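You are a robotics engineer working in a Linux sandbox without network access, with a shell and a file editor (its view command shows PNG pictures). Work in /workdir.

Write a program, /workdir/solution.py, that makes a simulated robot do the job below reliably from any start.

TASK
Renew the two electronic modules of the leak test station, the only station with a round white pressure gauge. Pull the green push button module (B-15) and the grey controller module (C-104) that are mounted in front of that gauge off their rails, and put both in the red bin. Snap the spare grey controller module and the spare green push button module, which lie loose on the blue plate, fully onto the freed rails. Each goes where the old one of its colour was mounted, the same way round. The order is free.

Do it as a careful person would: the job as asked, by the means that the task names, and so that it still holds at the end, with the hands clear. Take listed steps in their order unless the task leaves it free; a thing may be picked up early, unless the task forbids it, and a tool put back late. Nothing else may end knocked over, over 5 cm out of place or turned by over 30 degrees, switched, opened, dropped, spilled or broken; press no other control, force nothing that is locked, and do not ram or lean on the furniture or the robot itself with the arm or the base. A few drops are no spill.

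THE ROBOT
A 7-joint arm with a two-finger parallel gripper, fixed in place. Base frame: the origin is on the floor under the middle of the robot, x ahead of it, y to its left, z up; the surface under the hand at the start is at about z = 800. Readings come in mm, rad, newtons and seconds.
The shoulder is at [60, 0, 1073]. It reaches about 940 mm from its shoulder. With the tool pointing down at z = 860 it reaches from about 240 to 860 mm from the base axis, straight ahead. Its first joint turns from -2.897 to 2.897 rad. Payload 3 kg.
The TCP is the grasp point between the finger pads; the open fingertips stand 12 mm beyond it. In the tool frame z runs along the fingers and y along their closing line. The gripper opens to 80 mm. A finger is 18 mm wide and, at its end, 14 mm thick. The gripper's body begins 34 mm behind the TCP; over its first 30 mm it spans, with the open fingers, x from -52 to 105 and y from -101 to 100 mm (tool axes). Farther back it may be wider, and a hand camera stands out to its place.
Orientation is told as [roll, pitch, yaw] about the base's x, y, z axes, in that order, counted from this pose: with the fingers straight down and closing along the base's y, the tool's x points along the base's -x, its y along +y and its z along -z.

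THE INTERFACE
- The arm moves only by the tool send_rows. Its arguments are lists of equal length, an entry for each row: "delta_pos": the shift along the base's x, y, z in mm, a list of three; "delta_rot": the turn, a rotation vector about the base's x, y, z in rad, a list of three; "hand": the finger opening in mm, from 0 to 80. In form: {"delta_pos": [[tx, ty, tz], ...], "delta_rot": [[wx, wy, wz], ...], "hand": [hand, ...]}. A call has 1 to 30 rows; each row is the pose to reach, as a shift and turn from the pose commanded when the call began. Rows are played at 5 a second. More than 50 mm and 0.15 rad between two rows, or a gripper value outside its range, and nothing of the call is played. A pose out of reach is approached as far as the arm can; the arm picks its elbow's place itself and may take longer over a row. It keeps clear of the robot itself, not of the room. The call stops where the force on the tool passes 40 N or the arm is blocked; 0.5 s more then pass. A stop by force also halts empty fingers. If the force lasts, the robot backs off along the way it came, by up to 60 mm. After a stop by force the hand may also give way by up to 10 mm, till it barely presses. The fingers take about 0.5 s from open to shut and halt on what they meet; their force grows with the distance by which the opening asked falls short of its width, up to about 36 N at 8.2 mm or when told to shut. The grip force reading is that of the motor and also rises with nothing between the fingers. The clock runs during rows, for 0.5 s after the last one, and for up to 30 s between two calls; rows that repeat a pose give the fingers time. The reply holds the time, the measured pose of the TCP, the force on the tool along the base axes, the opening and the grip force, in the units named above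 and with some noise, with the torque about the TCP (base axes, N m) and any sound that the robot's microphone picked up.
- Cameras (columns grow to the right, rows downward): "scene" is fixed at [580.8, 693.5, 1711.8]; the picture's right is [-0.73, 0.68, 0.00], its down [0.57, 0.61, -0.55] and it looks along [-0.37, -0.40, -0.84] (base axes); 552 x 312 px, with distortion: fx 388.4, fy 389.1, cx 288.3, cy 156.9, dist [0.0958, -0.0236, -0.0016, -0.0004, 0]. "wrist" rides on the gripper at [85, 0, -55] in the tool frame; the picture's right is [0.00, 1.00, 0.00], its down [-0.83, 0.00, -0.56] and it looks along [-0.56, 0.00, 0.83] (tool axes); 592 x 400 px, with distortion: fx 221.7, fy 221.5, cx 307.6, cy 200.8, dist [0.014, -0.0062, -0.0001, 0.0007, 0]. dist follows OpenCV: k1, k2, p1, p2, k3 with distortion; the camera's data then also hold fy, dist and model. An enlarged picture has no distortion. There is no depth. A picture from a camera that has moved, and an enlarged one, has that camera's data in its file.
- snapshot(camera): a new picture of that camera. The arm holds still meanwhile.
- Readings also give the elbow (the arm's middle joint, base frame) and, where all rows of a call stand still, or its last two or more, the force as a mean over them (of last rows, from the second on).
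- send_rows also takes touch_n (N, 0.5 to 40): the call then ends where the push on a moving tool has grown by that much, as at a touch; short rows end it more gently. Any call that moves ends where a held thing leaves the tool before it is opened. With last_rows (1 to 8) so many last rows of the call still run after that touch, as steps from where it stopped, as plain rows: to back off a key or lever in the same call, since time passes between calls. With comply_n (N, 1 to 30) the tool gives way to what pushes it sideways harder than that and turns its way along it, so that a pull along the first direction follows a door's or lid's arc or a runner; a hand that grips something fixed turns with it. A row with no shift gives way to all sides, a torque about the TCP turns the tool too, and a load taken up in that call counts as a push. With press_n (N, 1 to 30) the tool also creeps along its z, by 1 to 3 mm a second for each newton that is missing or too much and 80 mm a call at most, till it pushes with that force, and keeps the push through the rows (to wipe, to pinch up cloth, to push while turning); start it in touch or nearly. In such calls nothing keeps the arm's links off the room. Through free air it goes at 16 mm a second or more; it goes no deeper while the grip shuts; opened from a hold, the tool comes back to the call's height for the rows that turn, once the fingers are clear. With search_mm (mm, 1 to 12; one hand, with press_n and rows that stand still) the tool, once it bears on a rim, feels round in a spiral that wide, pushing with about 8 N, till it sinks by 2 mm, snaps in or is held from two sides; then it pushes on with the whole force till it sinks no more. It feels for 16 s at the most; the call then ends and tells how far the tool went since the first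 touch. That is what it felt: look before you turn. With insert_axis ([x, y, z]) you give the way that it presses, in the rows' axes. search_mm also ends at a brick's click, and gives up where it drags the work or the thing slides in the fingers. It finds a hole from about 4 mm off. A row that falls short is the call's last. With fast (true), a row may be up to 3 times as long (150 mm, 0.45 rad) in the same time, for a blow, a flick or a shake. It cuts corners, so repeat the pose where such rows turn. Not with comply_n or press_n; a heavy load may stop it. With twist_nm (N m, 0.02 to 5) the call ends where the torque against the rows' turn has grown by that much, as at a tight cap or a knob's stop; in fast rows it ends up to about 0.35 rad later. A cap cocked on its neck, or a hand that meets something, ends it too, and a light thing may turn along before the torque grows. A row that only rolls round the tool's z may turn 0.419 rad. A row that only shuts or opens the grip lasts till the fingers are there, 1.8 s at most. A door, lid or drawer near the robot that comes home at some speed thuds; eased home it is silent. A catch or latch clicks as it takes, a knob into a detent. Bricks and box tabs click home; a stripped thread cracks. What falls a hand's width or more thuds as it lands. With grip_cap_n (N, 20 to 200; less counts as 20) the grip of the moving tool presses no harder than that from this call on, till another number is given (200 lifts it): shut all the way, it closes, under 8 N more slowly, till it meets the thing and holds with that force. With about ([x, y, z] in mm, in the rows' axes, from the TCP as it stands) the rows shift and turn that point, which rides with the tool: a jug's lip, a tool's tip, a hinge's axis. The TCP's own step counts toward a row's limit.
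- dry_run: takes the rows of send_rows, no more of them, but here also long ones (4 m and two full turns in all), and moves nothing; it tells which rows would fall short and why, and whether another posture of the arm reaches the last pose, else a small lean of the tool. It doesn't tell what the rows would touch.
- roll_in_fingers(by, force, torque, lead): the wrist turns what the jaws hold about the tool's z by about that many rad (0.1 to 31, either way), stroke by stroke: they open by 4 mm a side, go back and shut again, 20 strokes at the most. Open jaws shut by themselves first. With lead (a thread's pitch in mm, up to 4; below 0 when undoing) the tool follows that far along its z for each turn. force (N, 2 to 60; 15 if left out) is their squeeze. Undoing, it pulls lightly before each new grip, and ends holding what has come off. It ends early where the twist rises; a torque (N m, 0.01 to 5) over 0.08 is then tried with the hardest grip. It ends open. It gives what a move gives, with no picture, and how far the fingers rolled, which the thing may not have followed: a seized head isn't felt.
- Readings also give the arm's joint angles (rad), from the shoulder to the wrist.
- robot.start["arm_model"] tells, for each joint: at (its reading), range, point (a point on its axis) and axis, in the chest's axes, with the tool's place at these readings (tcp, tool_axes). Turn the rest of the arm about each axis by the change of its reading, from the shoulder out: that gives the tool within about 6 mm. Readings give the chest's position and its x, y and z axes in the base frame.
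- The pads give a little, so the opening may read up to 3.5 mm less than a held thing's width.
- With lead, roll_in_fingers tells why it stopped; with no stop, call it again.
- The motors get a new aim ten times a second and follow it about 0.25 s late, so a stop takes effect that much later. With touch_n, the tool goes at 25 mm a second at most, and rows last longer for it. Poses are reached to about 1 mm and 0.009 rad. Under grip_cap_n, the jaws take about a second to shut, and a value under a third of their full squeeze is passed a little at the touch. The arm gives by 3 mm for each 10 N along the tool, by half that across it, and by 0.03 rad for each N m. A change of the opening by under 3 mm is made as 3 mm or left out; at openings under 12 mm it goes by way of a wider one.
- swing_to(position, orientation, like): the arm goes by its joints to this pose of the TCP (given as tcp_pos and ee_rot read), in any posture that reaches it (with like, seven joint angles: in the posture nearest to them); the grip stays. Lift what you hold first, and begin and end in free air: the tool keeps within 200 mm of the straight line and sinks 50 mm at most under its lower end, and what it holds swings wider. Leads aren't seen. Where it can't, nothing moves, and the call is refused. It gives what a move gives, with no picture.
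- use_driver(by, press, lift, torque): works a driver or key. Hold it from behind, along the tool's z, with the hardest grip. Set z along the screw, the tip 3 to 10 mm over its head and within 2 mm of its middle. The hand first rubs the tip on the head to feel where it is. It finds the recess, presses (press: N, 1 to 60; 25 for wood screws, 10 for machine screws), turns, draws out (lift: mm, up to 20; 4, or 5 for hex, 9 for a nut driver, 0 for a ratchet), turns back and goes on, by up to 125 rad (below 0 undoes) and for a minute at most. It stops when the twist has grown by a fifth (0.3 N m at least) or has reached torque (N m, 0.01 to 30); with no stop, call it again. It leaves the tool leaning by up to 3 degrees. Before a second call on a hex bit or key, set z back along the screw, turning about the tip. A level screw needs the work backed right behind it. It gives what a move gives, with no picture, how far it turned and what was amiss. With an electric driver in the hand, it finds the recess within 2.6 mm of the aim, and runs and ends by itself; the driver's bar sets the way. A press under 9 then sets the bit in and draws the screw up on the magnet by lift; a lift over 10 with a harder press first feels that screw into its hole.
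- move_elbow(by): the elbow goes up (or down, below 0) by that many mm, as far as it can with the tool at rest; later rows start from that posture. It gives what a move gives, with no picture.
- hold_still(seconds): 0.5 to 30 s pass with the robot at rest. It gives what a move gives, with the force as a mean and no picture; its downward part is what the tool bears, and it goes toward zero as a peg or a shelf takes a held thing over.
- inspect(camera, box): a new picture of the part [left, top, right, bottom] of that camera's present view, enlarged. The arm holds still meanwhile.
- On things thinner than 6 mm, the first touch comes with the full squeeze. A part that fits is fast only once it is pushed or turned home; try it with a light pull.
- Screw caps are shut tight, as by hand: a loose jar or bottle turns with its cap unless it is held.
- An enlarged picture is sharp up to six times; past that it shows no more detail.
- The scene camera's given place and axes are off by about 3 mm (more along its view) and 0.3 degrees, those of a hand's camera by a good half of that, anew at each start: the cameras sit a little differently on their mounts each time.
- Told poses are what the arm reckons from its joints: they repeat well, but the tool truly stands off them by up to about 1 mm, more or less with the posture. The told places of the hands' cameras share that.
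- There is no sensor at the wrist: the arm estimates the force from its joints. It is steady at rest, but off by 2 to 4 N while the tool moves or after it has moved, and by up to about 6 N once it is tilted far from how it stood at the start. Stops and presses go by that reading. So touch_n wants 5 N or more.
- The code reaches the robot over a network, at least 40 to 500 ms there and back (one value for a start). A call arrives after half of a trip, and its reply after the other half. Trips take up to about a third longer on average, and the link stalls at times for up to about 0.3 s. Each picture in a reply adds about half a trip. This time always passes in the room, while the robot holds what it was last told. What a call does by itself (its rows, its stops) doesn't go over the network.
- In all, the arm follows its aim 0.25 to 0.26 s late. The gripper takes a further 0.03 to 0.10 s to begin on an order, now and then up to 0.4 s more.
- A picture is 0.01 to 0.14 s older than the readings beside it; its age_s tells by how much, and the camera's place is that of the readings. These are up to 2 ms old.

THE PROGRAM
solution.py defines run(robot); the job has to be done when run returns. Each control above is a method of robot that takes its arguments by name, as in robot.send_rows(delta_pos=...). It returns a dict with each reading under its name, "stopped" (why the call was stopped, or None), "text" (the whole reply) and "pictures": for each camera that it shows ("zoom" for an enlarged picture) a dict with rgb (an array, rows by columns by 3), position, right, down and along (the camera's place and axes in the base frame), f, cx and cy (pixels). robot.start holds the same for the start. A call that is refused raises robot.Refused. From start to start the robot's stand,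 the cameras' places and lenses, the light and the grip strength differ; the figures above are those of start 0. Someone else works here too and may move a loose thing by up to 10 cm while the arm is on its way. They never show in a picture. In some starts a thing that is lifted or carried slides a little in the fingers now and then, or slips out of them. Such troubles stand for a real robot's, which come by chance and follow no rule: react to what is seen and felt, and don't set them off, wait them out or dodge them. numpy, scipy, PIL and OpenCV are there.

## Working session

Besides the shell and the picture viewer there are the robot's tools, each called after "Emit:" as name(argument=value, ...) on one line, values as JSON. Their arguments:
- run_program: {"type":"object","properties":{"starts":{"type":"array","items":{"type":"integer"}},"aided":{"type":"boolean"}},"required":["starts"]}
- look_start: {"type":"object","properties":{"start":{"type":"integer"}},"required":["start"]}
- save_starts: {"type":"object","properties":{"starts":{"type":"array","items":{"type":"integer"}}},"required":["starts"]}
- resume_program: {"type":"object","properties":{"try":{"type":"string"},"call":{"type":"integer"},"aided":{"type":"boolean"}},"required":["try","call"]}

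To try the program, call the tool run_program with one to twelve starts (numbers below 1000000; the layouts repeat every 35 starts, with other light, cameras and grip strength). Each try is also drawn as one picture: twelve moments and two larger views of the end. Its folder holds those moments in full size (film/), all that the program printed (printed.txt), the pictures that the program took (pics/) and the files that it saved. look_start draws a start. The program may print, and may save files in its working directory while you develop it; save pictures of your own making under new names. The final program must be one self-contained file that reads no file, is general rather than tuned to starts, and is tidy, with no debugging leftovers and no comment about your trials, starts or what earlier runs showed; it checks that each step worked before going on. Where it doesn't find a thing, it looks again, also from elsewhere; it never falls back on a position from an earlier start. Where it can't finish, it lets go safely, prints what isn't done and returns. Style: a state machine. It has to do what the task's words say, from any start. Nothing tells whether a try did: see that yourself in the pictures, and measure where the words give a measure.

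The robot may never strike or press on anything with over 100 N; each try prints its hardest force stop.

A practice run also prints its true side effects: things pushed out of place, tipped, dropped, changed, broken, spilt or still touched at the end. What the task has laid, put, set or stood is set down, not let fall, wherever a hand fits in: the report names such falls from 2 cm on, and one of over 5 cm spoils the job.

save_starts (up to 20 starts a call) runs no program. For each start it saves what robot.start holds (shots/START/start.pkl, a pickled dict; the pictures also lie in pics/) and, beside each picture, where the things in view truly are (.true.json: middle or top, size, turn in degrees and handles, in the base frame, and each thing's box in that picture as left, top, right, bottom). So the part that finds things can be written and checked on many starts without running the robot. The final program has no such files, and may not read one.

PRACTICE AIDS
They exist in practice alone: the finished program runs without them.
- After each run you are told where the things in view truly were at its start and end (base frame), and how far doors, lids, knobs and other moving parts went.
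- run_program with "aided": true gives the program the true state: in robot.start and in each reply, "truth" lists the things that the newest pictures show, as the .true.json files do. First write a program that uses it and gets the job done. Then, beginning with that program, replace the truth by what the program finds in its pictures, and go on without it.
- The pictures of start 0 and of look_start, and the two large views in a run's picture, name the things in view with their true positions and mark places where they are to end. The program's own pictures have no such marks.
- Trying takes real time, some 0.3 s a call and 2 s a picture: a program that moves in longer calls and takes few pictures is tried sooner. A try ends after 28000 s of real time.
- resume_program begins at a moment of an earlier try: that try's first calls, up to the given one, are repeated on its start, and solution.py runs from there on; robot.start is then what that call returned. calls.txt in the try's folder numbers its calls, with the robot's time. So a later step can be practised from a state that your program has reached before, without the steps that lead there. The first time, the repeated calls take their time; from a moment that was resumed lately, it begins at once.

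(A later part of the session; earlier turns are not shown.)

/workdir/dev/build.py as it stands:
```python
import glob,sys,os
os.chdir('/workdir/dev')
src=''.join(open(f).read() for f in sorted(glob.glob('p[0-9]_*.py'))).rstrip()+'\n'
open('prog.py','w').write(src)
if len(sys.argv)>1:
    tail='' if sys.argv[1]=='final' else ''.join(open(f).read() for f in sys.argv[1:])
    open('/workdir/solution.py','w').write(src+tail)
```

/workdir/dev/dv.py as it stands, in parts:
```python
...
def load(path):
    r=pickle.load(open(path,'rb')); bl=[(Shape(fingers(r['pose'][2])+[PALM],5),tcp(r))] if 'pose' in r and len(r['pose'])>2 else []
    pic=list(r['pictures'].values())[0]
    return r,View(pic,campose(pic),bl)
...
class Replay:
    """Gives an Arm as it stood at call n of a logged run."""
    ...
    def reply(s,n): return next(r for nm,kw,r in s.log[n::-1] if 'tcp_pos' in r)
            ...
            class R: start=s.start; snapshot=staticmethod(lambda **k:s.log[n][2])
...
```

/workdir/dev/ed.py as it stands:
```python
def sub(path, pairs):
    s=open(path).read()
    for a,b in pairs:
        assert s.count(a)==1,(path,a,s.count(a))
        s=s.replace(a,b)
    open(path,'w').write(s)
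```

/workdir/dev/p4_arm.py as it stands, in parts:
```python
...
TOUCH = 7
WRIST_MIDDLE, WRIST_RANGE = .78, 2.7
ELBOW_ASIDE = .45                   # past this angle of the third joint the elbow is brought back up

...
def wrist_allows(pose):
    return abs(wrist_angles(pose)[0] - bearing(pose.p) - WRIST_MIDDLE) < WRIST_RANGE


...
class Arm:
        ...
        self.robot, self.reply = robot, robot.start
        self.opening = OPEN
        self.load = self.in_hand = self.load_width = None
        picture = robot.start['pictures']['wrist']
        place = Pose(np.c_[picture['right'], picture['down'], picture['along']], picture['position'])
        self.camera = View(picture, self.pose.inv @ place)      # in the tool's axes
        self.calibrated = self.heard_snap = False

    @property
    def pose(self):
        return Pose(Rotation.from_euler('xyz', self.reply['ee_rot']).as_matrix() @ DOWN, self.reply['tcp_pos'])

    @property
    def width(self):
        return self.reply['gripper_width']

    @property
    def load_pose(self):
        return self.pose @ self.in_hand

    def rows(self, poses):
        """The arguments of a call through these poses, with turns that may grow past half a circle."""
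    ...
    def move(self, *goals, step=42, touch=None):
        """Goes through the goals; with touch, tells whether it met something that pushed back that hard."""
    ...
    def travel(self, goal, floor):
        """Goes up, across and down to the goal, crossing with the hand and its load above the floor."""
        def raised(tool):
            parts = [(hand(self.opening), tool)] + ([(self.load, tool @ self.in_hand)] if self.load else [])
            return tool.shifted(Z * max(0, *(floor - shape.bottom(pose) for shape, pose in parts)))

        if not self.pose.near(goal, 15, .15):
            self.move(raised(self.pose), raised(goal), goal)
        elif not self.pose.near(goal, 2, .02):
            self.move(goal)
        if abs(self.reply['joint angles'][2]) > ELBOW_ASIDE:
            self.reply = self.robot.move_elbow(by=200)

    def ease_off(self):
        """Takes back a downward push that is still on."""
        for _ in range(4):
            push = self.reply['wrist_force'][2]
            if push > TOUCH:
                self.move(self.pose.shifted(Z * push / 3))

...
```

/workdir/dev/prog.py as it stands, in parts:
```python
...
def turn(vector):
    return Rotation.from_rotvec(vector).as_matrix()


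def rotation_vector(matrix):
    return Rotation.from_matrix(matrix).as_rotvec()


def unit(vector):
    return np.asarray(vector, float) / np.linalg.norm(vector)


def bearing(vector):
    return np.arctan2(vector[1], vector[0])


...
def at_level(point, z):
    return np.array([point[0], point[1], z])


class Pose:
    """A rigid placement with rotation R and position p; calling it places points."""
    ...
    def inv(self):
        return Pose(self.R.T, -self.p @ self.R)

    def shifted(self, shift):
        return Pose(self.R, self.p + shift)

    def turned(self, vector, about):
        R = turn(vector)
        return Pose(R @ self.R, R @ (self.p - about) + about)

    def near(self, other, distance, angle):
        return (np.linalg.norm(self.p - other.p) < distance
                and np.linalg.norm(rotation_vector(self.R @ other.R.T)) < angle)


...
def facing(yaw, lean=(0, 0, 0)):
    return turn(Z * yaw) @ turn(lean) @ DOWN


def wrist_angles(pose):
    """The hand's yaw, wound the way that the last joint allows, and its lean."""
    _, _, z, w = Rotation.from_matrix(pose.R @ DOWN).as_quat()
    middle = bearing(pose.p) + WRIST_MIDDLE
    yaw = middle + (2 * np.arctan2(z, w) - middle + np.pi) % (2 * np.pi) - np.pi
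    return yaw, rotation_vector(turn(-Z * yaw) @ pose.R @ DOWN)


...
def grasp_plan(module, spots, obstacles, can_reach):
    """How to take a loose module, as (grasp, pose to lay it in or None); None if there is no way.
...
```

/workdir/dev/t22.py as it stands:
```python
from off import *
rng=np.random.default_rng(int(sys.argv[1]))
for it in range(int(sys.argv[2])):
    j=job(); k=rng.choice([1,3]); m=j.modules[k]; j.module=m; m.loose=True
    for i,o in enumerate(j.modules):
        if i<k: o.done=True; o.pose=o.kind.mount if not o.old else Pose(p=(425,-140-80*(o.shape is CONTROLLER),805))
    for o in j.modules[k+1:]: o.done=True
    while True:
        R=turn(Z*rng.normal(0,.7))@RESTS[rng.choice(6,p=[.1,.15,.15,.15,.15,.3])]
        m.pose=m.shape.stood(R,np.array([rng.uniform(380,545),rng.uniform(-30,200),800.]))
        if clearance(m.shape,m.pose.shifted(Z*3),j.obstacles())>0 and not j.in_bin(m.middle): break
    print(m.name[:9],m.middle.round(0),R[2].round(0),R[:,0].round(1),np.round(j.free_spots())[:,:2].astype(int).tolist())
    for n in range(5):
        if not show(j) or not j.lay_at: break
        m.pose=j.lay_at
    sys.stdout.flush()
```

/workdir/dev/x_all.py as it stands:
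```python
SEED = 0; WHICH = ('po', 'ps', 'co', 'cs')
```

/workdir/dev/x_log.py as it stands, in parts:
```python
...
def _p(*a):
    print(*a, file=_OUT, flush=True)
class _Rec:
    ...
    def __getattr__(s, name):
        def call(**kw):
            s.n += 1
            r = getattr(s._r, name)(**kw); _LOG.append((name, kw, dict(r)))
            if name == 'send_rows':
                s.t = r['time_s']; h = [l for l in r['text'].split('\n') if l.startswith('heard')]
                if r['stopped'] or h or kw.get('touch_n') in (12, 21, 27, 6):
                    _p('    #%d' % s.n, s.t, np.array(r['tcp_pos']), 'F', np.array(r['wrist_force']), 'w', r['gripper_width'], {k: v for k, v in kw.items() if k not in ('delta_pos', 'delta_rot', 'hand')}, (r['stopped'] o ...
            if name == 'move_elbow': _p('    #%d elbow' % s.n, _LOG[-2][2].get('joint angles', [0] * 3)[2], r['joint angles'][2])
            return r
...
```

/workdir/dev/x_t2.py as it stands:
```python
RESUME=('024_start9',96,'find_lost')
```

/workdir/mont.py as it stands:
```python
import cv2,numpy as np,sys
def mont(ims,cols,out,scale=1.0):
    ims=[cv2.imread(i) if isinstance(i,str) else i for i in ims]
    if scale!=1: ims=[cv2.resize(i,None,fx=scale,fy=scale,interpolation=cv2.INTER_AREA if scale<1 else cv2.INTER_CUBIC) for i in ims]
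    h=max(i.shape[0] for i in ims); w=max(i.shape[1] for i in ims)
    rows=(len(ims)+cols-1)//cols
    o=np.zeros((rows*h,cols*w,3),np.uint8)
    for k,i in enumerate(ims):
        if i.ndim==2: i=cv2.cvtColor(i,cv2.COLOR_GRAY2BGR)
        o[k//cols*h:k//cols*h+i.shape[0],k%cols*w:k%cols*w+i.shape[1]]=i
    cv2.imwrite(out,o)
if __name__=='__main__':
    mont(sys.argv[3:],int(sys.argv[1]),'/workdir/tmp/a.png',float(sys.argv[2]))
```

```bash
cd /workdir/dev && grep -v "^    #" ../runs/028_start9/trace.txt | cut -c1-200 | head -50; python3 - <<'E'
from dv import *
r=Replay('028_start9')
for n in range(len(r.log)-45,len(r.log)-22):
    nm,kw,rep=r.log[n]
    if nm=='send_rows': print(n,len(kw['hand']),np.round(kw['delta_pos'][-1]),np.round(kw['delta_rot'][-1],2),rep['tcp_pos'],rep['ee_rot'],rep['joint angles'],rep['stopped'],[l for l in rep['text'].split('\n') if 'short' in l])
E
```

```text
#96 0 find_lost ps
  #101 confirm [ 424.6 -179.8  864.9] up[ 0  0 10] x[10  0  0] q0.59 0s
  #102 confirm [447.1 181.3 843.6] up[ 0  0 10] x[10  0  0] q0.85 0s
  #108 examine [391.3  48.4 870.3] -> [388.4  46.7 823.2] up[  0   0 -10] x[-8  6  0] 20s
#108 252.9 choose_task ps
  #115 plan_grasp ps w71 c0.00 tool [388.4  46.7 827.8] up[  0   0 -10] x[-6 -8  0] lay [ 438.2 -439.7  825.3] up[  0   0 -10] x[10  0  0] 14s
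#115 252.9 approach ps
  #117 confirm [388.8  46.8 824. ] up[  0   0 -10] x[-8  6  0] q0.77 0s
  #119 confirm [388.9  47.  824. ] up[  0   0 -10] x[-8  6  0] q0.80 0s
#119 288.6 grip ps
#125 297.8 lift ps
  #126 see_load True [-0.4  0.4 20.8][   0.5 -179.7    3.5] 0s
#127 300.5 lay_spare ps
  #131 see_load True [-0.5  0.3 20.8][   0.5 -179.7    3.4] 0s
#138 320.8 choose_task ps
  #143 plan_grasp ps w71 c1.48 tool [ 438.1 -468.2  828.7] up[ 8  0 -6] x[0 6 8] lay [ 438.2 -519.7  843.8] up[ 0 10  0] x[10  0  0] 6s
#143 320.8 approach ps
  #145 confirm [ 438.  -440.1  824.4] up[  0   0 -10] x[10  0  0] q0.72 0s
  #147 confirm [ 438.4 -440.1  824.5] up[  0   0 -10] x[10  0  0] q0.75 0s
#147 334.1 grip ps
#153 343.3 lift ps
  #154 see_load True [-0.3 28.  21.3][  0.3 159.8  81.8] 3s
#155 348.5 lay_spare ps
  #159 see_load True [-0.3 28.  21.9][  0.3 159.   83.3] 0s
#166 367.4 choose_task ps
  #169 plan_grasp ps w71 c0.99 tool [ 437.9 -521.5  858.6] up[ 8  0 -6] x[0 6 8] lay [ 438.2 -519.7  825.3] up[ 0  0 10] x[10  0  0] 2s
#169 367.4 approach ps
  #172 confirm [ 437.7 -519.8  843.6] up[ 0 10  0] x[10  0  0] q0.73 0s
  #174 confirm [ 438.3 -520.1  843.3] up[ 0 10  0] x[10  0  0] q0.65 0s
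#174 378.0 grip ps
#180 387.2 lift ps
  #181 see_load False [ 0.8 15.  26.1][ -0.6  53.4 171.7] 2s
#182 392.1 lay_spare ps
  #187 see_load False [ 0.8 15.  26.1][ -0.6  53.4 171.7] 3s
#194 414.3 choose_task ps
  #195 plan_grasp ps mounting 0s
#195 414.3 approach ps
  #200 confirm [ 439.  -519.1  825.7] up[ 0  0 10] x[10  0  0] q0.89 0s
  #202 confirm [ 438.8 -519.1  825.5] up[ 0  0 10] x[10  0  0] q0.85 0s
#202 428.6 grip ps
#208 437.8 lift ps
  #209 see_load True [  0.1 -10.1  27.9][-0.  -0.   0.2] 0s
#210 440.5 seat_spare ps
  !! Retry('the hand fell short of its goal')
#211 444.8 seat_spare ps
  !! Retry('the hand fell short of its goal')
#212 445.6 seat_spare ps
  !! Retry('the hand fell short of its goal')
#213 446.4 seat_spare ps
  !! Retry('the hand fell short of its goal')
188 2 [-0. -0.  0.] [-0.  0.  0.] [592.6, 21.4, 856.3] [0.005, -0.606, -0.794] [0.757, 0.375, -0.717, 2.375, -1.199, 0.239, 2.063] None []
189 2 [-0. -0.  0.] [0. 0. 0.] [592.2, 20.6, 857.2] [0.005, -0.606, -0.794] [0.757, 0.374, -0.719, 2.377, -1.201, 0.239, 2.061] None []
190 2 [ 0.  1. -0.] [0. 0. 0.] [592.6, 21.3, 856.6] [0.014, -0.6, -0.799] [0.754, 0.374, -0.719, 2.377, -1.201, 0.23, 2.063] None []
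191 6 [ -0.  -0. -22.] [-0.01  0.    0.  ] [592.1, 21.2, 834.2] [0.005, -0.602, -0.794] [0.874, 0.501, -0.84, 2.367, -1.136, 0.126, 2.073] None []
192 28 [  0.  -0. -48.] [ 0. -0.  0.] [592.0, 21.6, 826.0] [0.01, -0.607, -0.797] [0.974, 0.59, -0.934, 2.382, -1.007, 0.042, 2.012] stopped in row 7: the force on the tool changed by as much as was asked; the commanded pose now lies on the row's line, as far along as the tool got []
193 4 [0. 0. 0.] [0. 0. 0.] [592.0, 21.6, 826.1] [0.007, -0.599, -0.796] [0.955, 0.576, -0.913, 2.381, -0.998, 0.056, 1.993] None []
194 11 [-20.  20.  41.] [0. 0. 0.] [571.8, 41.6, 866.9] [0.005, -0.599, -0.796] [1.251, 0.49, -1.124, 2.506, -0.709, 0.105, 1.74] None []
196 18 [ 17. -18. 123.] [0.02 0.31 1.46] [588.7, 23.6, 990.4] [0.004, -0.318, 0.684] [2.33, 0.051, -2.309, 2.407, 0.447, 0.56, -1.016] None []
197 18 [ 20. -20. -37.] [-0.36  0.01  1.65] [608.6, 3.9, 952.8] [-0.002, 0.005, 2.349] [2.32, -0.23, -2.299, 2.197, -0.243, 0.799, -2.171] None []
198 2 [  0.  -0. -35.] [-0.  0.  0.] [609.2, 3.4, 918.2] [0.0, 0.002, 2.349] [2.356, -0.314, -2.342, 2.206, -0.335, 0.74, -2.108] None []
201 11 [  0.   1. -45.] [-0.    0.   -0.01] [609.4, 3.6, 873.1] [0.002, 0.002, 2.34] [2.388, -0.429, -2.389, 2.204, -0.478, 0.672, -2.004] None []
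203 2 [-0.  0.  0.] [-0. -0. -0.] [608.9, 4.4, 873.3] [0.002, 0.002, 2.34] [2.363, -0.436, -2.365, 2.206, -0.497, 0.677, -1.99] None []
204 2 [ 0. -1. -0.] [-0. -0. -0.] [609.8, 3.4, 873.4] [0.009, 0.005, 2.332] [2.372, -0.436, -2.37, 2.201, -0.504, 0.684, -1.976] None []
205 2 [-1.  0. -0.] [ 0. -0.  0.] [608.9, 4.0, 872.9] [-0.004, 0.009, 2.332] [2.365, -0.435, -2.368, 2.211, -0.504, 0.665, -1.976] None []
206 13 [  0.  -0. -45.] [-0.    0.01  0.  ] [609.1, 3.5, 828.4] [0.002, 0.002, 2.34] [2.374, -0.567, -2.395, 2.183, -0.668, 0.634, -1.878] None []
207 2 [ 0.  0. -0.] [-0. -0. -0.] [609.0, 3.4, 828.4] [0.002, 0.002, 2.34] [2.374, -0.567, -2.395, 2.183, -0.668, 0.634, -1.878] None []
208 4 [0. 0. 0.] [0. 0. 0.] [609.0, 3.5, 828.4] [0.002, 0.002, 2.34] [2.374, -0.567, -2.395, 2.183, -0.668, 0.632, -1.878] None []
```

```bash
cd /workdir/dev && python3 - <<'E'
from ed import sub
sub('p4_arm.py',[
("ELBOW_ASIDE = .45                   # past this angle of the third joint the elbow is brought back up",
 "ELBOW_ASIDE, WOUND_UP = .45, 1.     # angles of the third joint past which the posture is put right"),
('''        if not self.pose.near(goal, 15, .15):
            self.move(raised(self.pose), raised(goal), goal)
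''','''        if not self.pose.near(goal, 15, .15):
            if self.twist > WOUND_UP:
                self.move(raised(self.pose))
                self.unwind()
            self.move(raised(self.pose), raised(goal), goal)
'''),
('''        if abs(self.reply['joint angles'][2]) > ELBOW_ASIDE:
            self.reply = self.robot.move_elbow(by=200)
''','''        if self.twist > ELBOW_ASIDE:
            self.reply = self.robot.move_elbow(by=200)

    def unwind(self):
        """Swings the arm back to its plain posture, high up in free air."""
        azimuth = bearing(self.pose.p)
        place = turn(Z * azimuth) @ [380, 0, 1300]
        with suppress(Retry):
            self.move(Pose(self.pose.R, place))
        self.reply = self.robot.swing_to(position=place.tolist(), orientation=[0, 0, azimuth],
                                         like=[azimuth, -.4, 0, 1.8, 0, 1.7, 0])
'''),
('''    @property
    def load_pose(self):''','''    @property
    def twist(self):
        return abs(self.reply['joint angles'][2])

    @property
    def load_pose(self):'''),
])
sub('x_log.py',[("            if name == 'move_elbow':","            if name == 'swing_to': _p('    #%d swing' % s.n, r['joint angles'], r['time_s'], r['stopped'])\n            if name == 'move_elbow':")])
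E
sed -n '1,2p;193,196p' ../runs/028_start9/calls.txt; wc -l ../runs/028_start9/calls.txt; python3 - <<'E'
import pickle
L=pickle.load(open('/workdir/runs/028_start9/log.pkl','rb'))
print([ (i,l[2]['joint angles']) for i,l in enumerate(L[:4]) if 'joint angles' in l[2]])
E
echo "RESUME=('028_start9',194,'choose_task')" > x_t2.py;  python3 build.py x_log.py x_drop.py x_all.py x_t2.py
```

```text
1 4.0 s send_rows
2 4.1 s snapshot
193 411.5 s send_rows
194 414.3 s send_rows
195 414.5 s dry_run
196 418.9 s send_rows
231 ../runs/028_start9/calls.txt
[(0, [0.862, -0.379, 0.658, 2.098, 0.236, 1.354, 1.435]), (1, [1.281, -0.756, 0.262, 2.274, 0.187, 1.309, -0.024])]
```

```bash
cd /workdir && python3 - <<'E'
import pickle
for i in range(40):
    s=pickle.load(open('shots/%d/start.pkl'%i,'rb')); print(i,s['tcp_pos'],s['ee_rot'][2],s['joint angles'][2],end=' | ')
E
```

```text
0 [207.7, 419.7, 1144.6] 0.0 0.03 | 1 [228.9, 471.2, 1241.8] 0.0 0.03 | 2 [357.8, 201.0, 1151.4] 0.002 0.033 | 3 [82.5, 429.1, 1214.6] 0.0 0.269 | 4 [327.4, 237.7, 1162.5] 0.002 -0.038 | 5 [462.9, 163.0, 1139.2] 0.0 0.042 | 6 [342.7, 279.6, 1209.2] 0.0 0.063 | 7 [-115.3, 470.7, 1145.5] 0.0 0.431 | 8 [301.9, 441.8, 1206.2] -0.002 0.023 | 9 [31.4, 468.6, 1179.2] 0.0 0.658 | 10 [417.1, -176.5, 1189.2] -0.004 -0.044 | 11 [353.6, 368.6, 1210.9] 0.0 0.033 | 12 [202.8, 440.7, 1213.6] 0.0 0.002 | 13 [-160.8, 457.8, 1221.0] 0.002 0.257 | 14 [435.1, -25.0, 1148.3] 0.0 -0.028 | 15 [387.4, 175.9, 1230.9] 0.0 0.079 | 16 [280.6, 370.5, 1229.4] 0.002 0.037 | 17 [-86.6, 419.4, 1178.5] 0.002 0.361 | 18 [472.0, -188.4, 1162.2] 0.0 -0.133 | 19 [315.0, 384.6, 1143.5] 0.002 0.01 | 20 [258.4, 395.8, 1229.2] 0.002 0.035 | 21 [256.2, 320.5, 1198.3] 0.0 -0.068 | 22 [372.9, 203.2, 1208.0] 0.002 0.07 | 23 [476.8, 175.8, 1245.1] 0.0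 0.03 | 24 [333.4, 403.5, 1136.1] 0.002 0.019 | 25 [396.7, 83.1, 1137.6] 0.0 0.038 | 26 [208.7, 437.6, 1213.4] 0.0 0.03 | 27 [477.8, -234.9, 1139.3] -0.002 -0.719 | 28 [70.0, 489.6, 1174.7] -0.002 0.408 | 29 [-36.7, 399.0, 1160.3] 0.0 0.431 | 30 [108.4, 448.6, 1194.3] 0.0 0.152 | 31 [74.4, 533.8, 1238.1] 0.002 0.218 | 32 [344.4, 332.9, 1153.9] 0.0 0.017 | 33 [-13.4, 482.8, 1150.1] 0.0 0.777 | 34 [406.8, 264.3, 1217.1] 0.0 0.063 | 35 [360.6, 175.9, 1243.6] 0.0 0.082 | 36 [-8.4, 384.2, 1245.0] 0.002 0.403 | 37 [476.2, 194.0, 1224.5] 0.0 0.031 | 38 [-73.3, 435.1, 1210.2] 0.002 0.44 | 39 [92.6, 389.3, 1224.5] 0.0 0.183 | 
```

Emit:
resume_program(try="028_start9", call=194, aided=true)

```text
start 9: the program ran to its end; ended at 448 s after 43 calls; force stops 0; side effects: none; picture: runs/029_start9/film.png
truly, at the start (base frame, mm): push button module middle [342.0, 636.0, 901.0], turned -45.0 degrees; reject bin middle [357.0, 244.0, 862.0], turned -135.0 degrees; controller module middle [259.0, 684.0, 917.0], turned -45.0 degrees; spare run switch middle [128.0, 503.0, 887.0], turned to 0.0 degrees (shut 0.0, open 70.0); controller module middle [118.0, 514.0, 841.0], turned -45.0 degrees; spare start button middle [196.0, 427.0, 843.0], slid to -0.0 (shut 0.0, open 3.0); leak test run switch middle [269.0, 673.0, 963.0], turned to 70.0 degrees (shut 0.0, open 70.0); leak test data plug middle [198.0, 690.0, 917.0], turned -45.0 degrees; spare stop button middle [213.0, 411.0, 843.0], slid to -0.0 (shut 0.0, open 3.0); leak test data cable middle [180.0, 653.0, 847.0]; push button module middle [219.0, 417.0, 825.0], turned -45.0 degrees; leak test start button middle [319.0, 646.0, 920.0], slid to -0.0 (shut 0.0, open 3.0); leak test stop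 button middle [336.0, 630.0, 920.0], slid to -0.0 (shut 0.0, open 3.0)
truly, at the end (base frame, mm): leak test button rail middle [344.0, 639.0, 878.0], turned -45.0 degrees; push button module middle [314.0, 283.0, 840.0], turned -135.0 degrees; reject bin middle [357.0, 244.0, 862.0], turned -135.0 degrees; controller module middle [259.0, 684.0, 917.0], turned -45.0 degrees
truly, parts that move: spare run switch turns from 0 (shut) to 70 (open) degrees: 0 at the start, 0 to 0 on the way, 0 at the end; spare start button slides from 0 (shut) to 3 (open) mm: -0 at the start, -0 to -0 on the way, -0 at the end; leak test run switch turns from 0 (shut) to 70 (open) degrees: 70 at the start, 70 to 70 on the way, 70 at the end; spare stop button slides from 0 (shut) to 3 (open) mm: -0 at the start, -0 to -0 on the way, -0 at the end; leak test start button slides from 0 (shut) to 3 (open) mm: -0 at the start, -0 to -0 on the way, -0 at the end; leak test stop button slides from 0 (shut) to 3 (open) mm: -0 at the start, -0 to -0 on the way, -0 at the end; gauging run switch turns from 0 (shut) to 70 (open) degrees: 70 at the start, 70 to 70 on the way, 70 at the end; gauging start button slides from 0 (shut) to 3 (open) mm: -0 at the start, -0 to -0 on the way, -0 at the end
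approach: it found no way there; nothing moved
approach: it found no way there; nothing moved
approach: it found no way there; nothing moved
approach: it found no way there; nothing moved
approach: it found no way there; nothing moved
approach: it found no way there; nothing moved
approach: it found no way there; nothing moved
approach: it found no way there; nothing moved
approach: it found no way there; nothing moved
approach: it found no way there; nothing moved
approach: it found no way there; nothing moved
approach: it found no way there; nothing moved
Giving up: approach keeps failing.
Not done: the spare push button module is not on its rail.
Not done: the old controller module is not in the bin.
Not done: the spare controller module is not on its rail.
```

```bash
cd /workdir/dev && python3 - <<'E'
from dv import *
r=Replay('029_start9')
for n in range(194,200):
    nm,kw,rep=r.log[n]
    if nm=='send_rows': print(n,len(kw['hand']),np.round(kw['delta_pos'][-1]),np.round(kw['delta_rot'][-1],2),rep['tcp_pos'],rep['ee_rot'],rep['joint angles'],rep['stopped'])
    else: print(n,nm)
r=Replay('028_start9')
print(r.log[1][2]['tcp_pos'],r.log[1][2]['ee_rot'],r.log[1][2]['joint angles'])
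E
sed -n '195,202p' ../runs/029_start9/calls.txt
```

```text
194 11 [-20.  20.  41.] [0. 0. 0.] [571.8, 41.6, 866.9] [0.005, -0.599, -0.796] [1.251, 0.49, -1.124, 2.506, -0.709, 0.105, 1.74] None
195 dry_run
196 4 [  0.   0. 125.] [0. 0. 0.] [571.9, 41.5, 992.4] [0.009, -0.601, -0.794] [2.096, 0.241, -1.962, 2.513, -0.644, 0.429, 1.506] None
197 10 [-193.  -14.  308.] [0. 0. 0.] [378.7, 27.7, 1299.5] [0.011, -0.6, -0.791] [2.18, 1.368, -2.557, 2.393, 0.501, 1.405, 0.232] None
198 1 [0. 0. 0.] [0. 0. 0.] [378.7, 27.3, 1299.4] [0.011, -0.6, -0.792] [2.18, 1.368, -2.557, 2.393, 0.499, 1.405, 0.234] None
199 2 [0. 0. 1.] [0. 0. 0.] [378.7, 27.3, 1300.3] [0.011, -0.6, -0.792] [2.178, 1.367, -2.557, 2.389, 0.499, 1.407, 0.234] None
[26.1, 379.1, 1280.0] [0.0, -0.297, 1.503] [1.281, -0.756, 0.262, 2.274, 0.187, 1.309, -0.024]
195 414.8 s dry_run
196 416.4 s send_rows
197 420.5 s send_rows
198 421.4 s send_rows
199 422.4 s send_rows
200 423.3 s send_rows
201 424.3 s send_rows
202 425.2 s send_rows
```

```bash
cd /workdir/dev && cat > ik.py <<'E'
from dv import *
from scipy.optimize import least_squares
M=pickle.load(open('/workdir/shots/0/start.pkl','rb'))['arm_model']
def fk(q):
    P=Pose(np.array(M['tool_axes']).T,M['tcp'])
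    for a,at,p,ax in list(zip(q,M['at'],M['point'],M['axis']))[::-1]:
        P=P.turned(unit(ax)*(a-at),np.array(p))
    return P.shifted([0,0,1073])
def ik(T,q0):
    f=lambda v:(lambda P:np.r_[P.p-T.p,300*rotation_vector(P.R@T.R.T)])(fk(np.insert(v,2,0)))
    r=least_squares(f,np.delete(q0,2),method='lm'); return np.insert(r.x,2,0),np.abs(r.fun).max()
def plain(T,n=6):
    yaw,lean=wrist_angles(T); b=bearing(T.p); q=np.array([b,.2,0,2.3,0,.6,b-yaw]); lo=9
    for s in np.linspace(0,1,n):
        q,e=ik(Pose(facing(yaw,s*lean),T.p),q); lo=min(lo,q[5])
    return q,e,lo
if __name__=='__main__':
  for r in (400,500,600,700):
    for z in (840,1000):
      print(r,z,plain(Pose(facing(0),[r,0,z]),1)[0].round(2))
  for r in (430,600):
   for L in (.3,.6,.96):
    for d in (0,45,70,90,135,180):
        ax=turn(Z*np.radians(d))@-Y
        q,e,lo=plain(Pose(facing(0,L*ax),[r,0,850]),12); print(r,L,d,q.round(2),round(e,1),round(lo,2))
E
python3 ik.py
```

```text
400 840 [ 0.   -0.05  0.    2.91 -0.    0.28  0.  ]
400 1000 [ 0.   -0.56  0.    2.81 -0.    0.89  0.  ]
500 840 [ 0.    0.16  0.    2.6  -0.    0.38  0.  ]
500 1000 [ 0.   -0.23  0.    2.52 -0.    0.85  0.  ]
600 840 [ 0.    0.36  0.    2.26 -0.    0.52  0.  ]
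600 1000 [0.   0.06 0.   2.19 0.   0.89 0.  ]
700 840 [ 0.    0.59  0.    1.86  0.    0.69 -0.  ]
700 1000 [ 0.    0.34  0.    1.79  0.    1.01 -0.  ]
430 0.3 0 [ 0.    0.01  0.    2.98  0.   -0.15 -0.  ] 0.0 -0.15
430 0.3 45 [ 0.11 -0.01  0.    2.83  1.12  0.21 -0.99] 0.0 0.2
430 0.3 70 [ 0.01 -0.02  0.    2.81  0.87  0.37 -0.8 ] 0.0 0.31
430 0.3 90 [-0.03 -0.    0.    2.77  0.68  0.49 -0.66] 0.0 0.34
430 0.3 135 [-0.05  0.05  0.    2.66  0.32  0.68 -0.33] 0.0 0.34
430 0.3 180 [ 0.    0.07  0.    2.62 -0.    0.75  0.  ] 0.0 0.34
430 0.6 0 [ 0.    0.22  0.    3.05  0.   -0.74 -0.  ] 0.0 -0.74
430 0.6 45 [-0.01 -0.02  0.    2.8   1.76  0.42 -1.7 ] 0.0 0.2
430 0.6 70 [-0.12  0.01  0.    2.76  1.25  0.62 -1.26] 0.0 0.31
430 0.6 90 [-0.17  0.06  0.    2.68  0.93  0.76 -0.98] 0.0 0.34
430 0.6 135 [-0.14  0.18  0.    2.48  0.41  1.02 -0.45] 0.0 0.34
430 0.6 180 [ 0.    0.23  0.    2.39  0.    1.12 -0.  ] 0.0 0.34
430 0.96 0 [ 0.    0.65  0.    2.98  0.   -1.45 -0.  ] 0.0 -1.45
430 0.96 45 [-0.25  0.03  0.    2.84  1.92  0.85 -2.05] 0.0 0.2
430 0.96 70 [-0.34  0.12  0.    2.71  1.37  0.99 -1.55] 0.0 0.31
430 0.96 90 [-0.35  0.21  0.    2.57  1.03  1.12 -1.19] 0.0 0.34
430 0.96 135 [-0.23  0.38  0.    2.26  0.46  1.4  -0.52] 0.0 0.34
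430 0.96 180 [ 0.    0.46  0.    2.12  0.    1.53 -0.  ] 0.0 0.34
600 0.3 0 [ 0.    0.31  0.    2.45 -0.    0.08  0.  ] 0.0 0.08
600 0.3 45 [ 0.02  0.32  0.    2.35  0.69  0.33 -0.62] 0.0 0.33
600 0.3 70 [-0.03  0.33  0.    2.29  0.62  0.51 -0.57] 0.0 0.49
600 0.3 90 [-0.05  0.36  0.    2.22  0.51  0.64 -0.48] 0.0 0.54
600 0.3 135 [-0.05  0.42  0.    2.08  0.26  0.89 -0.24] 0.0 0.54
600 0.3 180 [ 0.    0.45  0.    2.01  0.    0.98 -0.  ] 0.0 0.54
600 0.6 0 [ 0.    0.39  0.    2.56  0.   -0.41 -0.  ] 0.0 -0.41
600 0.6 45 [-0.01  0.32  0.    2.32  1.46  0.42 -1.36] 0.0 0.32
600 0.6 70 [-0.1   0.35  0.    2.26  1.07  0.67 -1.01] 0.0 0.49
600 0.6 90 [-0.14  0.41  0.    2.15  0.82  0.87 -0.77] 0.0 0.54
600 0.6 135 [-0.12  0.55  0.    1.86  0.38  1.24 -0.33] 0.0 0.54
600 0.6 180 [ 0.    0.63  0.    1.72  0.    1.4  -0.  ] 0.0 0.54
600 0.96 0 [ 0.    0.62  0.    2.56  0.   -0.99 -0.  ] 0.0 -0.99
600 0.96 45 [-0.14  0.34  0.    2.35  1.87  0.75 -1.83] 0.0 0.32
600 0.96 70 [-0.23  0.43  0.    2.22  1.35  0.99 -1.32] 0.0 0.49
600 0.96 90 [-0.26  0.52  0.    2.05  1.02  1.19 -0.97] 0.0 0.54
600 0.96 135 [-0.18  0.77  0.    1.57  0.48  1.66 -0.37] 0.0 0.54
600 0.96 180 [ 0.    0.91  0.    1.29  0.    1.9  -0.  ] 0.0 0.54
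```

```bash
cd /workdir/dev && cat > j3.py <<'E'
import pickle,glob,sys,numpy as np
for d in sorted(glob.glob('/workdir/runs/%s'%sys.argv[1])):
    try: L=pickle.load(open(d+'/log.pkl','rb'))
    except Exception: continue
    J=np.array([r['joint angles'] for n,k,r in L if 'joint angles' in r]); el=[(i,) for i,l in enumerate(L) if l[0]=='move_elbow']
    prev=lambda i:next(r['joint angles'][2] for n,k,r in L[i-1::-1] if 'joint angles' in r)
    print(d[14:],'j3',J[:,2].min(),J[:,2].max(),'j5',abs(J[:,4]).max(),'j6',J[:,5].min(),'j7',J[:,6].min(),J[:,6].max(),[(i,prev(i),L[i][2]['joint angles'][2]) for i, in el][:6])
E
python3 j3.py '02[0-47]_*'
```

```text
020_start13 j3 -0.613 0.26 j5 1.471 j6 0.253 j7 -2.615 1.983 [(33, -0.494, -0.494), (36, -0.494, -0.494), (91, -0.613, -0.363)]
020_start15 j3 -0.147 0.436 j5 0.775 j6 0.33 j7 -1.29 0.447 []
020_start17 j3 -1.094 0.361 j5 0.733 j6 0.353 j7 -2.847 1.784 [(7, -1.094, -0.747), (10, -0.747, -0.747), (22, -0.668, -0.595), (37, -0.817, -0.211)]
021_start0 j3 -1.162 0.469 j5 0.651 j6 0.532 j7 -2.971 1.223 [(32, -0.86, -0.592), (39, 0.463, 0.11)]
021_start1 j3 -0.602 0.297 j5 0.433 j6 0.529 j7 -2.601 1.222 [(32, -0.602, -0.407)]
021_start2 j3 -0.763 0.339 j5 0.592 j6 0.55 j7 -2.887 0.572 [(21, -0.468, -0.468), (35, -0.763, -0.424)]
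021_start6 j3 -0.703 0.279 j5 0.476 j6 0.564 j7 -2.806 0.749 [(21, -0.614, -0.36), (35, -0.634, -0.501)]
022_start2 j3 -0.585 0.033 j5 0.298 j6 0.834 j7 -1.607 0.836 [(23, -0.476, -0.476)]
023_start2 j3 -0.719 0.649 j5 0.576 j6 0.291 j7 -1.641 0.887 [(22, -0.501, -0.501), (37, -0.719, -0.506), (40, -0.506, -0.508), (53, -0.539, -0.539), (78, -0.475, -0.475), (89, -0.454, -0.454)]
023_start4 j3 -0.805 0.59 j5 0.843 j6 0.274 j7 -3.058 0.787 [(46, -0.496, -0.239), (86, -0.771, -0.353), (189, 0.59, 0.143)]
023_start5 j3 -0.476 0.579 j5 0.412 j6 0.237 j7 -1.232 1.162 [(10, 0.557, 0.557), (13, 0.557, 0.557), (39, 0.457, 0.318), (48, 0.529, 0.529), (76, 0.489, 0.487), (129, 0.579, 0.237)]
023_start7 j3 -1.15 0.431 j5 0.4 j6 0.885 j7 -1.475 1.857 [(7, -1.15, -1.15), (10, -1.15, -1.15), (14, -0.586, -0.328), (25, -0.581, -0.428)]
024_start4 j3 -0.714 0.843 j5 1.831 j6 0.204 j7 -2.48 2.049 [(154, -0.714, -0.148), (269, 0.536, 0.536), (292, 0.552, 0.552), (295, 0.602, 0.223), (322, 0.553, 0.552), (328, 0.466, 0.464)]
024_start7 j3 -1.155 0.503 j5 0.4 j6 0.326 j7 -2.538 1.857 [(7, -1.155, -1.155), (10, -1.155, -1.155), (14, -0.586, -0.325), (26, -0.574, -0.428), (126, -0.55, -0.265), (192, 0.503, 0.265)]
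024_start8 j3 -0.723 0.675 j5 0.574 j6 0.274 j7 -3.328 1.183 [(47, -0.723, -0.34), (136, -0.628, -0.469), (152, -0.672, -0.339), (168, 0.576, 0.576), (187, 0.675, 0.119)]
024_start9 j3 -0.017 0.658 j5 0.29 j6 0.349 j7 -1.253 1.435 [(136, 0.546, 0.546), (143, 0.456, 0.456), (146, 0.641, 0.101)]
027_start9 j3 -0.11 0.658 j5 0.335 j6 0.29 j7 -1.253 2.093 []
```

```bash
cd /workdir/dev && python3 - <<'E'
from ed import sub
s=open('p4_arm.py').read()
i=s.index('    def unwind('); j=s.index('    def ease_off(')
s=s[:i]+'''    def unwind(self, height):
        """Lifts the hand to that height at least, and there swings the arm back to its plain posture."""
        azimuth, (yaw, _) = bearing(self.pose.p), wrist_angles(self.pose)
        place = at_level(self.pose.p, max(height, self.pose.p[2]))
        self.move(Pose(facing(yaw), place))
        with suppress(self.robot.Refused):
            self.reply = self.robot.swing_to(position=place.tolist(), orientation=self.reply['ee_rot'],
                                             like=[azimuth, 0, 0, 2.2, 0, 1.2, azimuth - yaw])

'''+s[j:]
open('p4_arm.py','w').write(s)
sub('p4_arm.py',[
("                self.unwind()\n","                self.unwind(floor + 170)\n"),
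('''    return abs(wrist_angles(pose)[0] - bearing(pose.p) - WRIST_MIDDLE) < WRIST_RANGE
''','''    """Whether the wrist takes this pose with the elbow up: a leaning hand needs the forearm rolled."""
    outward, aside, _ = turn(-Z * bearing(pose.p)) @ pose.R[:, 2]
    roll = np.arctan2(aside, FOREARM_SLANT - outward)
    twist = wrist_angles(pose)[0] - bearing(pose.p) - WRIST_MIDDLE
    return abs(roll) < 1.5 and max(abs(twist), abs(twist + roll)) < WRIST_RANGE
'''),
("WRIST_MIDDLE, WRIST_RANGE = .78, 2.7\n","WRIST_MIDDLE, WRIST_RANGE, FOREARM_SLANT = .78, 2.7, .42\n"),
])
E
python3 build.py x_log.py x_drop.py x_all.py x_t2.py; grep -h choose_release ../runs/02[0-4]*/trace.txt | cut -c1-100 | awk '{$1="";print}' | sort | uniq -c | sort -rn | head -30
```

```text
      1  choose_release [-8. 47.9 60.4][0. 6.3 0. ] 0s
      1  choose_release [-27.1 47.5 49.3][ 6.3 18.9 -0. ] 2s
      1  choose_release [-27.1 47.2 49.1][ 6.3 12.6 -0. ] 1s
      1  choose_release [-27. 47.5 48.6][ 6.3 18.9 0. ] 2s
      1  choose_release [-26.9 47.4 48.6][ 6.3 18.9 -0. ] 2s
      1  choose_release [-26.8 47.4 49. ][ 6.3 18.9 0. ] 2s
      1  choose_release [-26.7 47.5 48.8][ 6.3 18.9 -0. ] 2s
      1  choose_release [-26.7 39.4 47.8][ 6.3 18.9 0. ] 2s
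      1  choose_release [-26.5 47.4 48.5][ 6.3 18.9 0. ] 2s
      1  choose_release [-26.4 47.4 48.5][ 6.3 18.9 0. ] 2s
      1  choose_release [-25.9 47.4 48.7][ 6.3 18.9 -0. ] 2s
      1  choose_release [-25.7 47.6 49. ][ 6.3 18.9 0. ] 2s
      1  choose_release [-1.5 58.4 74.2][ -0. -9.9 179.7] 5s
      1  choose_release [-0.7 64. 72.1][0. 6.3 0. ] 0s
      1  choose_release [-0.7 53. 70. ][ 0. -0. 0.] 0s
      1  choose_release [-0.5 50.8 71.8][6.3 0. 0. ] 0s
      1  choose_release [ 5.4 47.6 72.2][ 0. 0. -0.] 5s
      1  choose_release [ 5.3 47.9 72.1][-0. -0. -0.] 8s
      1  choose_release [ 4. -27.5 78.1][-12.6 6.3 -0. ] 24s
      1  choose_release [ 2.9 -36. 75.9][-18.9 6.3 -0. ] 12s
      1  choose_release [ 2.4 -43.7 76.9][-18.9 6.3 -0. ] 15s
      1  choose_release [ 11.4 -22. 79.8][-29.4 29.4 175.1] 20s
      1  choose_release [ 0.3 -16. 73.8][ 0. 19.8 178.9] 8s
      1  choose_release [ -9.1 -35.6 74. ][-18.9 -0. 0. ] 12s
      1  choose_release [ -1.1 -16.5 75.6][ -9.9 19.8 178.6] 9s
```

Emit:
resume_program(try="028_start9", call=194, aided=true)

```text
start 9: the program ran to its end; ended at 766 s after 160 calls; force stops 0; side effects: none; picture: runs/030_start9/film.png
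truly, at the start (base frame, mm): push button module middle [342.0, 636.0, 901.0], turned -45.0 degrees; reject bin middle [357.0, 244.0, 862.0], turned -135.0 degrees; controller module middle [259.0, 684.0, 917.0], turned -45.0 degrees; spare run switch middle [128.0, 503.0, 887.0], turned to 0.0 degrees (shut 0.0, open 70.0); controller module middle [118.0, 514.0, 841.0], turned -45.0 degrees; spare start button middle [196.0, 427.0, 843.0], slid to -0.0 (shut 0.0, open 3.0); leak test run switch middle [269.0, 673.0, 963.0], turned to 70.0 degrees (shut 0.0, open 70.0); leak test data plug middle [198.0, 690.0, 917.0], turned -45.0 degrees; spare stop button middle [213.0, 411.0, 843.0], slid to -0.0 (shut 0.0, open 3.0); leak test data cable middle [180.0, 653.0, 847.0]; push button module middle [219.0, 417.0, 825.0], turned -45.0 degrees; leak test start button middle [319.0, 646.0, 920.0], slid to -0.0 (shut 0.0, open 3.0); leak test stop button middle [336.0, 630.0, 920.0], slid to -0.0 (shut 0.0, open 3.0)
truly, at the end (base frame, mm): push button module middle [305.0, 289.0, 840.0], turned -130.0 degrees; reject bin middle [358.0, 243.0, 862.0], turned -135.0 degrees; leak test controller rail middle [263.0, 688.0, 878.0], turned -45.0 degrees; controller module middle [361.0, 222.0, 839.0], turned -42.0 degrees; spare run switch middle [268.0, 674.0, 963.0], turned to 0.0 degrees (shut 0.0, open 70.0); leak test stop button middle [320.0, 278.0, 849.0], slid to -0.0 (shut 0.0, open 3.0); spare stop button middle [335.0, 631.0, 919.0], slid to -0.0 (shut 0.0, open 3.0); spare start button middle [319.0, 647.0, 919.0], slid to -0.0 (shut 0.0, open 3.0); gauging data plug middle [443.0, 502.0, 917.0], turned -45.0 degrees; leak test data plug middle [198.0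, 690.0, 917.0], turned -45.0 degrees; gauging data cable middle [383.0, 460.0, 855.0]
truly, parts that move: spare run switch turns from 0 (shut) to 70 (open) degrees: 0 at the start, 0 to 0 on the way, 0 at the end; spare start button slides from 0 (shut) to 3 (open) mm: -0 at the start, -0 to -0 on the way, -0 at the end; leak test run switch turns from 0 (shut) to 70 (open) degrees: 70 at the start, 70 to 70 on the way, 70 at the end; spare stop button slides from 0 (shut) to 3 (open) mm: -0 at the start, -0 to -0 on the way, -0 at the end; leak test start button slides from 0 (shut) to 3 (open) mm: -0 at the start, -0 to -0 on the way, -0 at the end; leak test stop button slides from 0 (shut) to 3 (open) mm: -0 at the start, -0 to -0 on the way, -0 at the end; motor trim knob turns from 0 (shut) to 180 (open) degrees: 180 at the start, 180 to 180 on the way, 180 at the end; gauging start button slides from 0 (shut) to 3 (open) mm: -0 at the start, -0 to -0 on the way, -0 at the end
The old controller module slipped out of the fingers.
The spare controller module slipped out of the fingers.
Both modules are renewed.
```

```bash
cd /workdir/dev && grep -v "see_load\|^    #.*touch\|confirm" ../runs/030_start9/trace.txt | cut -c1-200 | head -60; python3 j3.py '030*'
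```

```text
#194 0 choose_task ps
  #195 plan_grasp ps mounting 0s
#195 0 approach ps
    #198 swing [0.047, -0.147, 0.03, 2.035, 0.012, 1.255, 0.864] 422.9 None
#203 433.4 grip ps
#209 442.6 lift ps
#211 445.2 seat_spare ps
  #226 push_home True [-0.   0.5 -0.6] 0s
#228 475.8 check_seat ps
#230 477.0 choose_task ps
  #230 plan_grasp co mounting 0s
#230 477.0 approach co
#234 481.8 grip co
#240 490.9 lift co
    #242 493.6 [260.6 685.8 957.6] F [ 1.2  0.4 -1.4] w 64.0 {}  ['heard: pop'] 
#242 493.6 bin_old co
  #244 choose_release [ -0.  -10.5  82.1][  0.    9.9 179.7] 13s
  DROP co [ 495.2  -50.3 1021.9]
  !! Dropped()
#245 511.8 find_lost co
    #251 elbow 0.696 0.696
    #255 elbow 0.545 0.274
    #258 elbow 0.637 0.251
  #261 examine [492.1  32.4 835.6] -> [490.9  33.2 833.6] up[-10   0   0] x[  0   0 -10] 12s
#261 552.1 choose_task co
  #262 plan_grasp co w70 c0.39 tool [494.7  52.4 850. ] up[  0   0 -10] x[ -2 -10   0] 0s
#262 552.1 approach co
#266 569.9 grip co
#272 579.0 lift co
#274 581.6 bin_old co
  #276 choose_release [ 10.8 -12.5  82.5][-12.6   0.   -0. ] 23s
#286 629.6 check_bin co
#289 631.4 choose_task co
  #290 plan_grasp cs mounting 0s
#290 631.4 approach cs
#294 639.9 grip cs
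#300 649.0 lift cs
#302 651.6 seat_spare cs
    #303 653.8 [ 117.6  517.8 1019.2] F [ 0.3 -0.7  0.1] w 52.8 {}  ['heard: thud'] [-220.4  -18.7   77.8]
  DROP cs [ 450.   182.2 1020. ]
  !! Dropped()
#303 653.8 find_lost cs
    #312 elbow 0.56 0.56
    #315 elbow 0.463 0.463
  #316 examine [462.8 206.3 852.7] -> [468.4 206.6 842.7] up[ 0  0 10] x[10  2  0] 13s
#316 692.5 choose_task cs
  #317 plan_grasp cs mounting 0s
#317 692.5 approach cs
    #319 elbow 0.483 0.483
#322 713.1 grip cs
#328 722.2 lift cs
#330 724.8 seat_spare cs
  #346 push_home True [ 0.   0.9 -0.2] 0s
#348 756.1 check_seat cs
#350 757.1 choose_task cs
#350 757.1 finish cs
030_start9 j3 -2.299 0.696 j5 1.276 j6 0.042 j7 -2.414 2.073 [(186, -0.723, -0.721), (251, 0.696, 0.696), (255, 0.545, 0.274), (258, 0.637, 0.251), (312, 0.56, 0.56), (315, 0.463, 0.463)]
```

```bash
cd /workdir/dev && cat > x_move.py <<'E'

# ---- development only: falsifies what is believed, as if a loose thing had been moved
_MOVED = set()
def _jolt(job, pose, about):
    rng = job.__dict__.setdefault('_rng', np.random.default_rng(int(np.sum(job.arm.robot.start['pictures']['wrist']['rgb'])) + SEED))
    for _ in range(100):
        shift = rng.uniform(40, 100) * turn(Z * rng.uniform(0, 6.3))[:, 0]
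        if -340 < job.bench.inv(about + shift)[0] < -150: break
    yaw = rng.uniform(-.5, .5)
    _p('  MOVE', shift @ job.bench.R, np.degrees(yaw))
    return pose.turned(Z * yaw, about).shifted(shift)
def _before(name, act):
    f = getattr(Job, name)
    def g(self):
        if (name, self.module) not in _MOVED:
            _MOVED.add((name, self.module)); act(self)
        return f(self)
    g.__name__ = name; setattr(Job, name, g)
def _spare(job):
    m = job.module
    if not m.old: m.pose = _jolt(job, m.pose, m.middle)
def _bin(job):
    new = _jolt(job, job.bin, job.bin.p)
    for m in job.binned: m.pose = new @ job.bin.inv @ m.pose
    job.bin = new
_before('approach', _spare); _before('bin_old', _bin)
E
python3 build.py x_log.py x_move.py x_all.py
```

```text
(no output)
```

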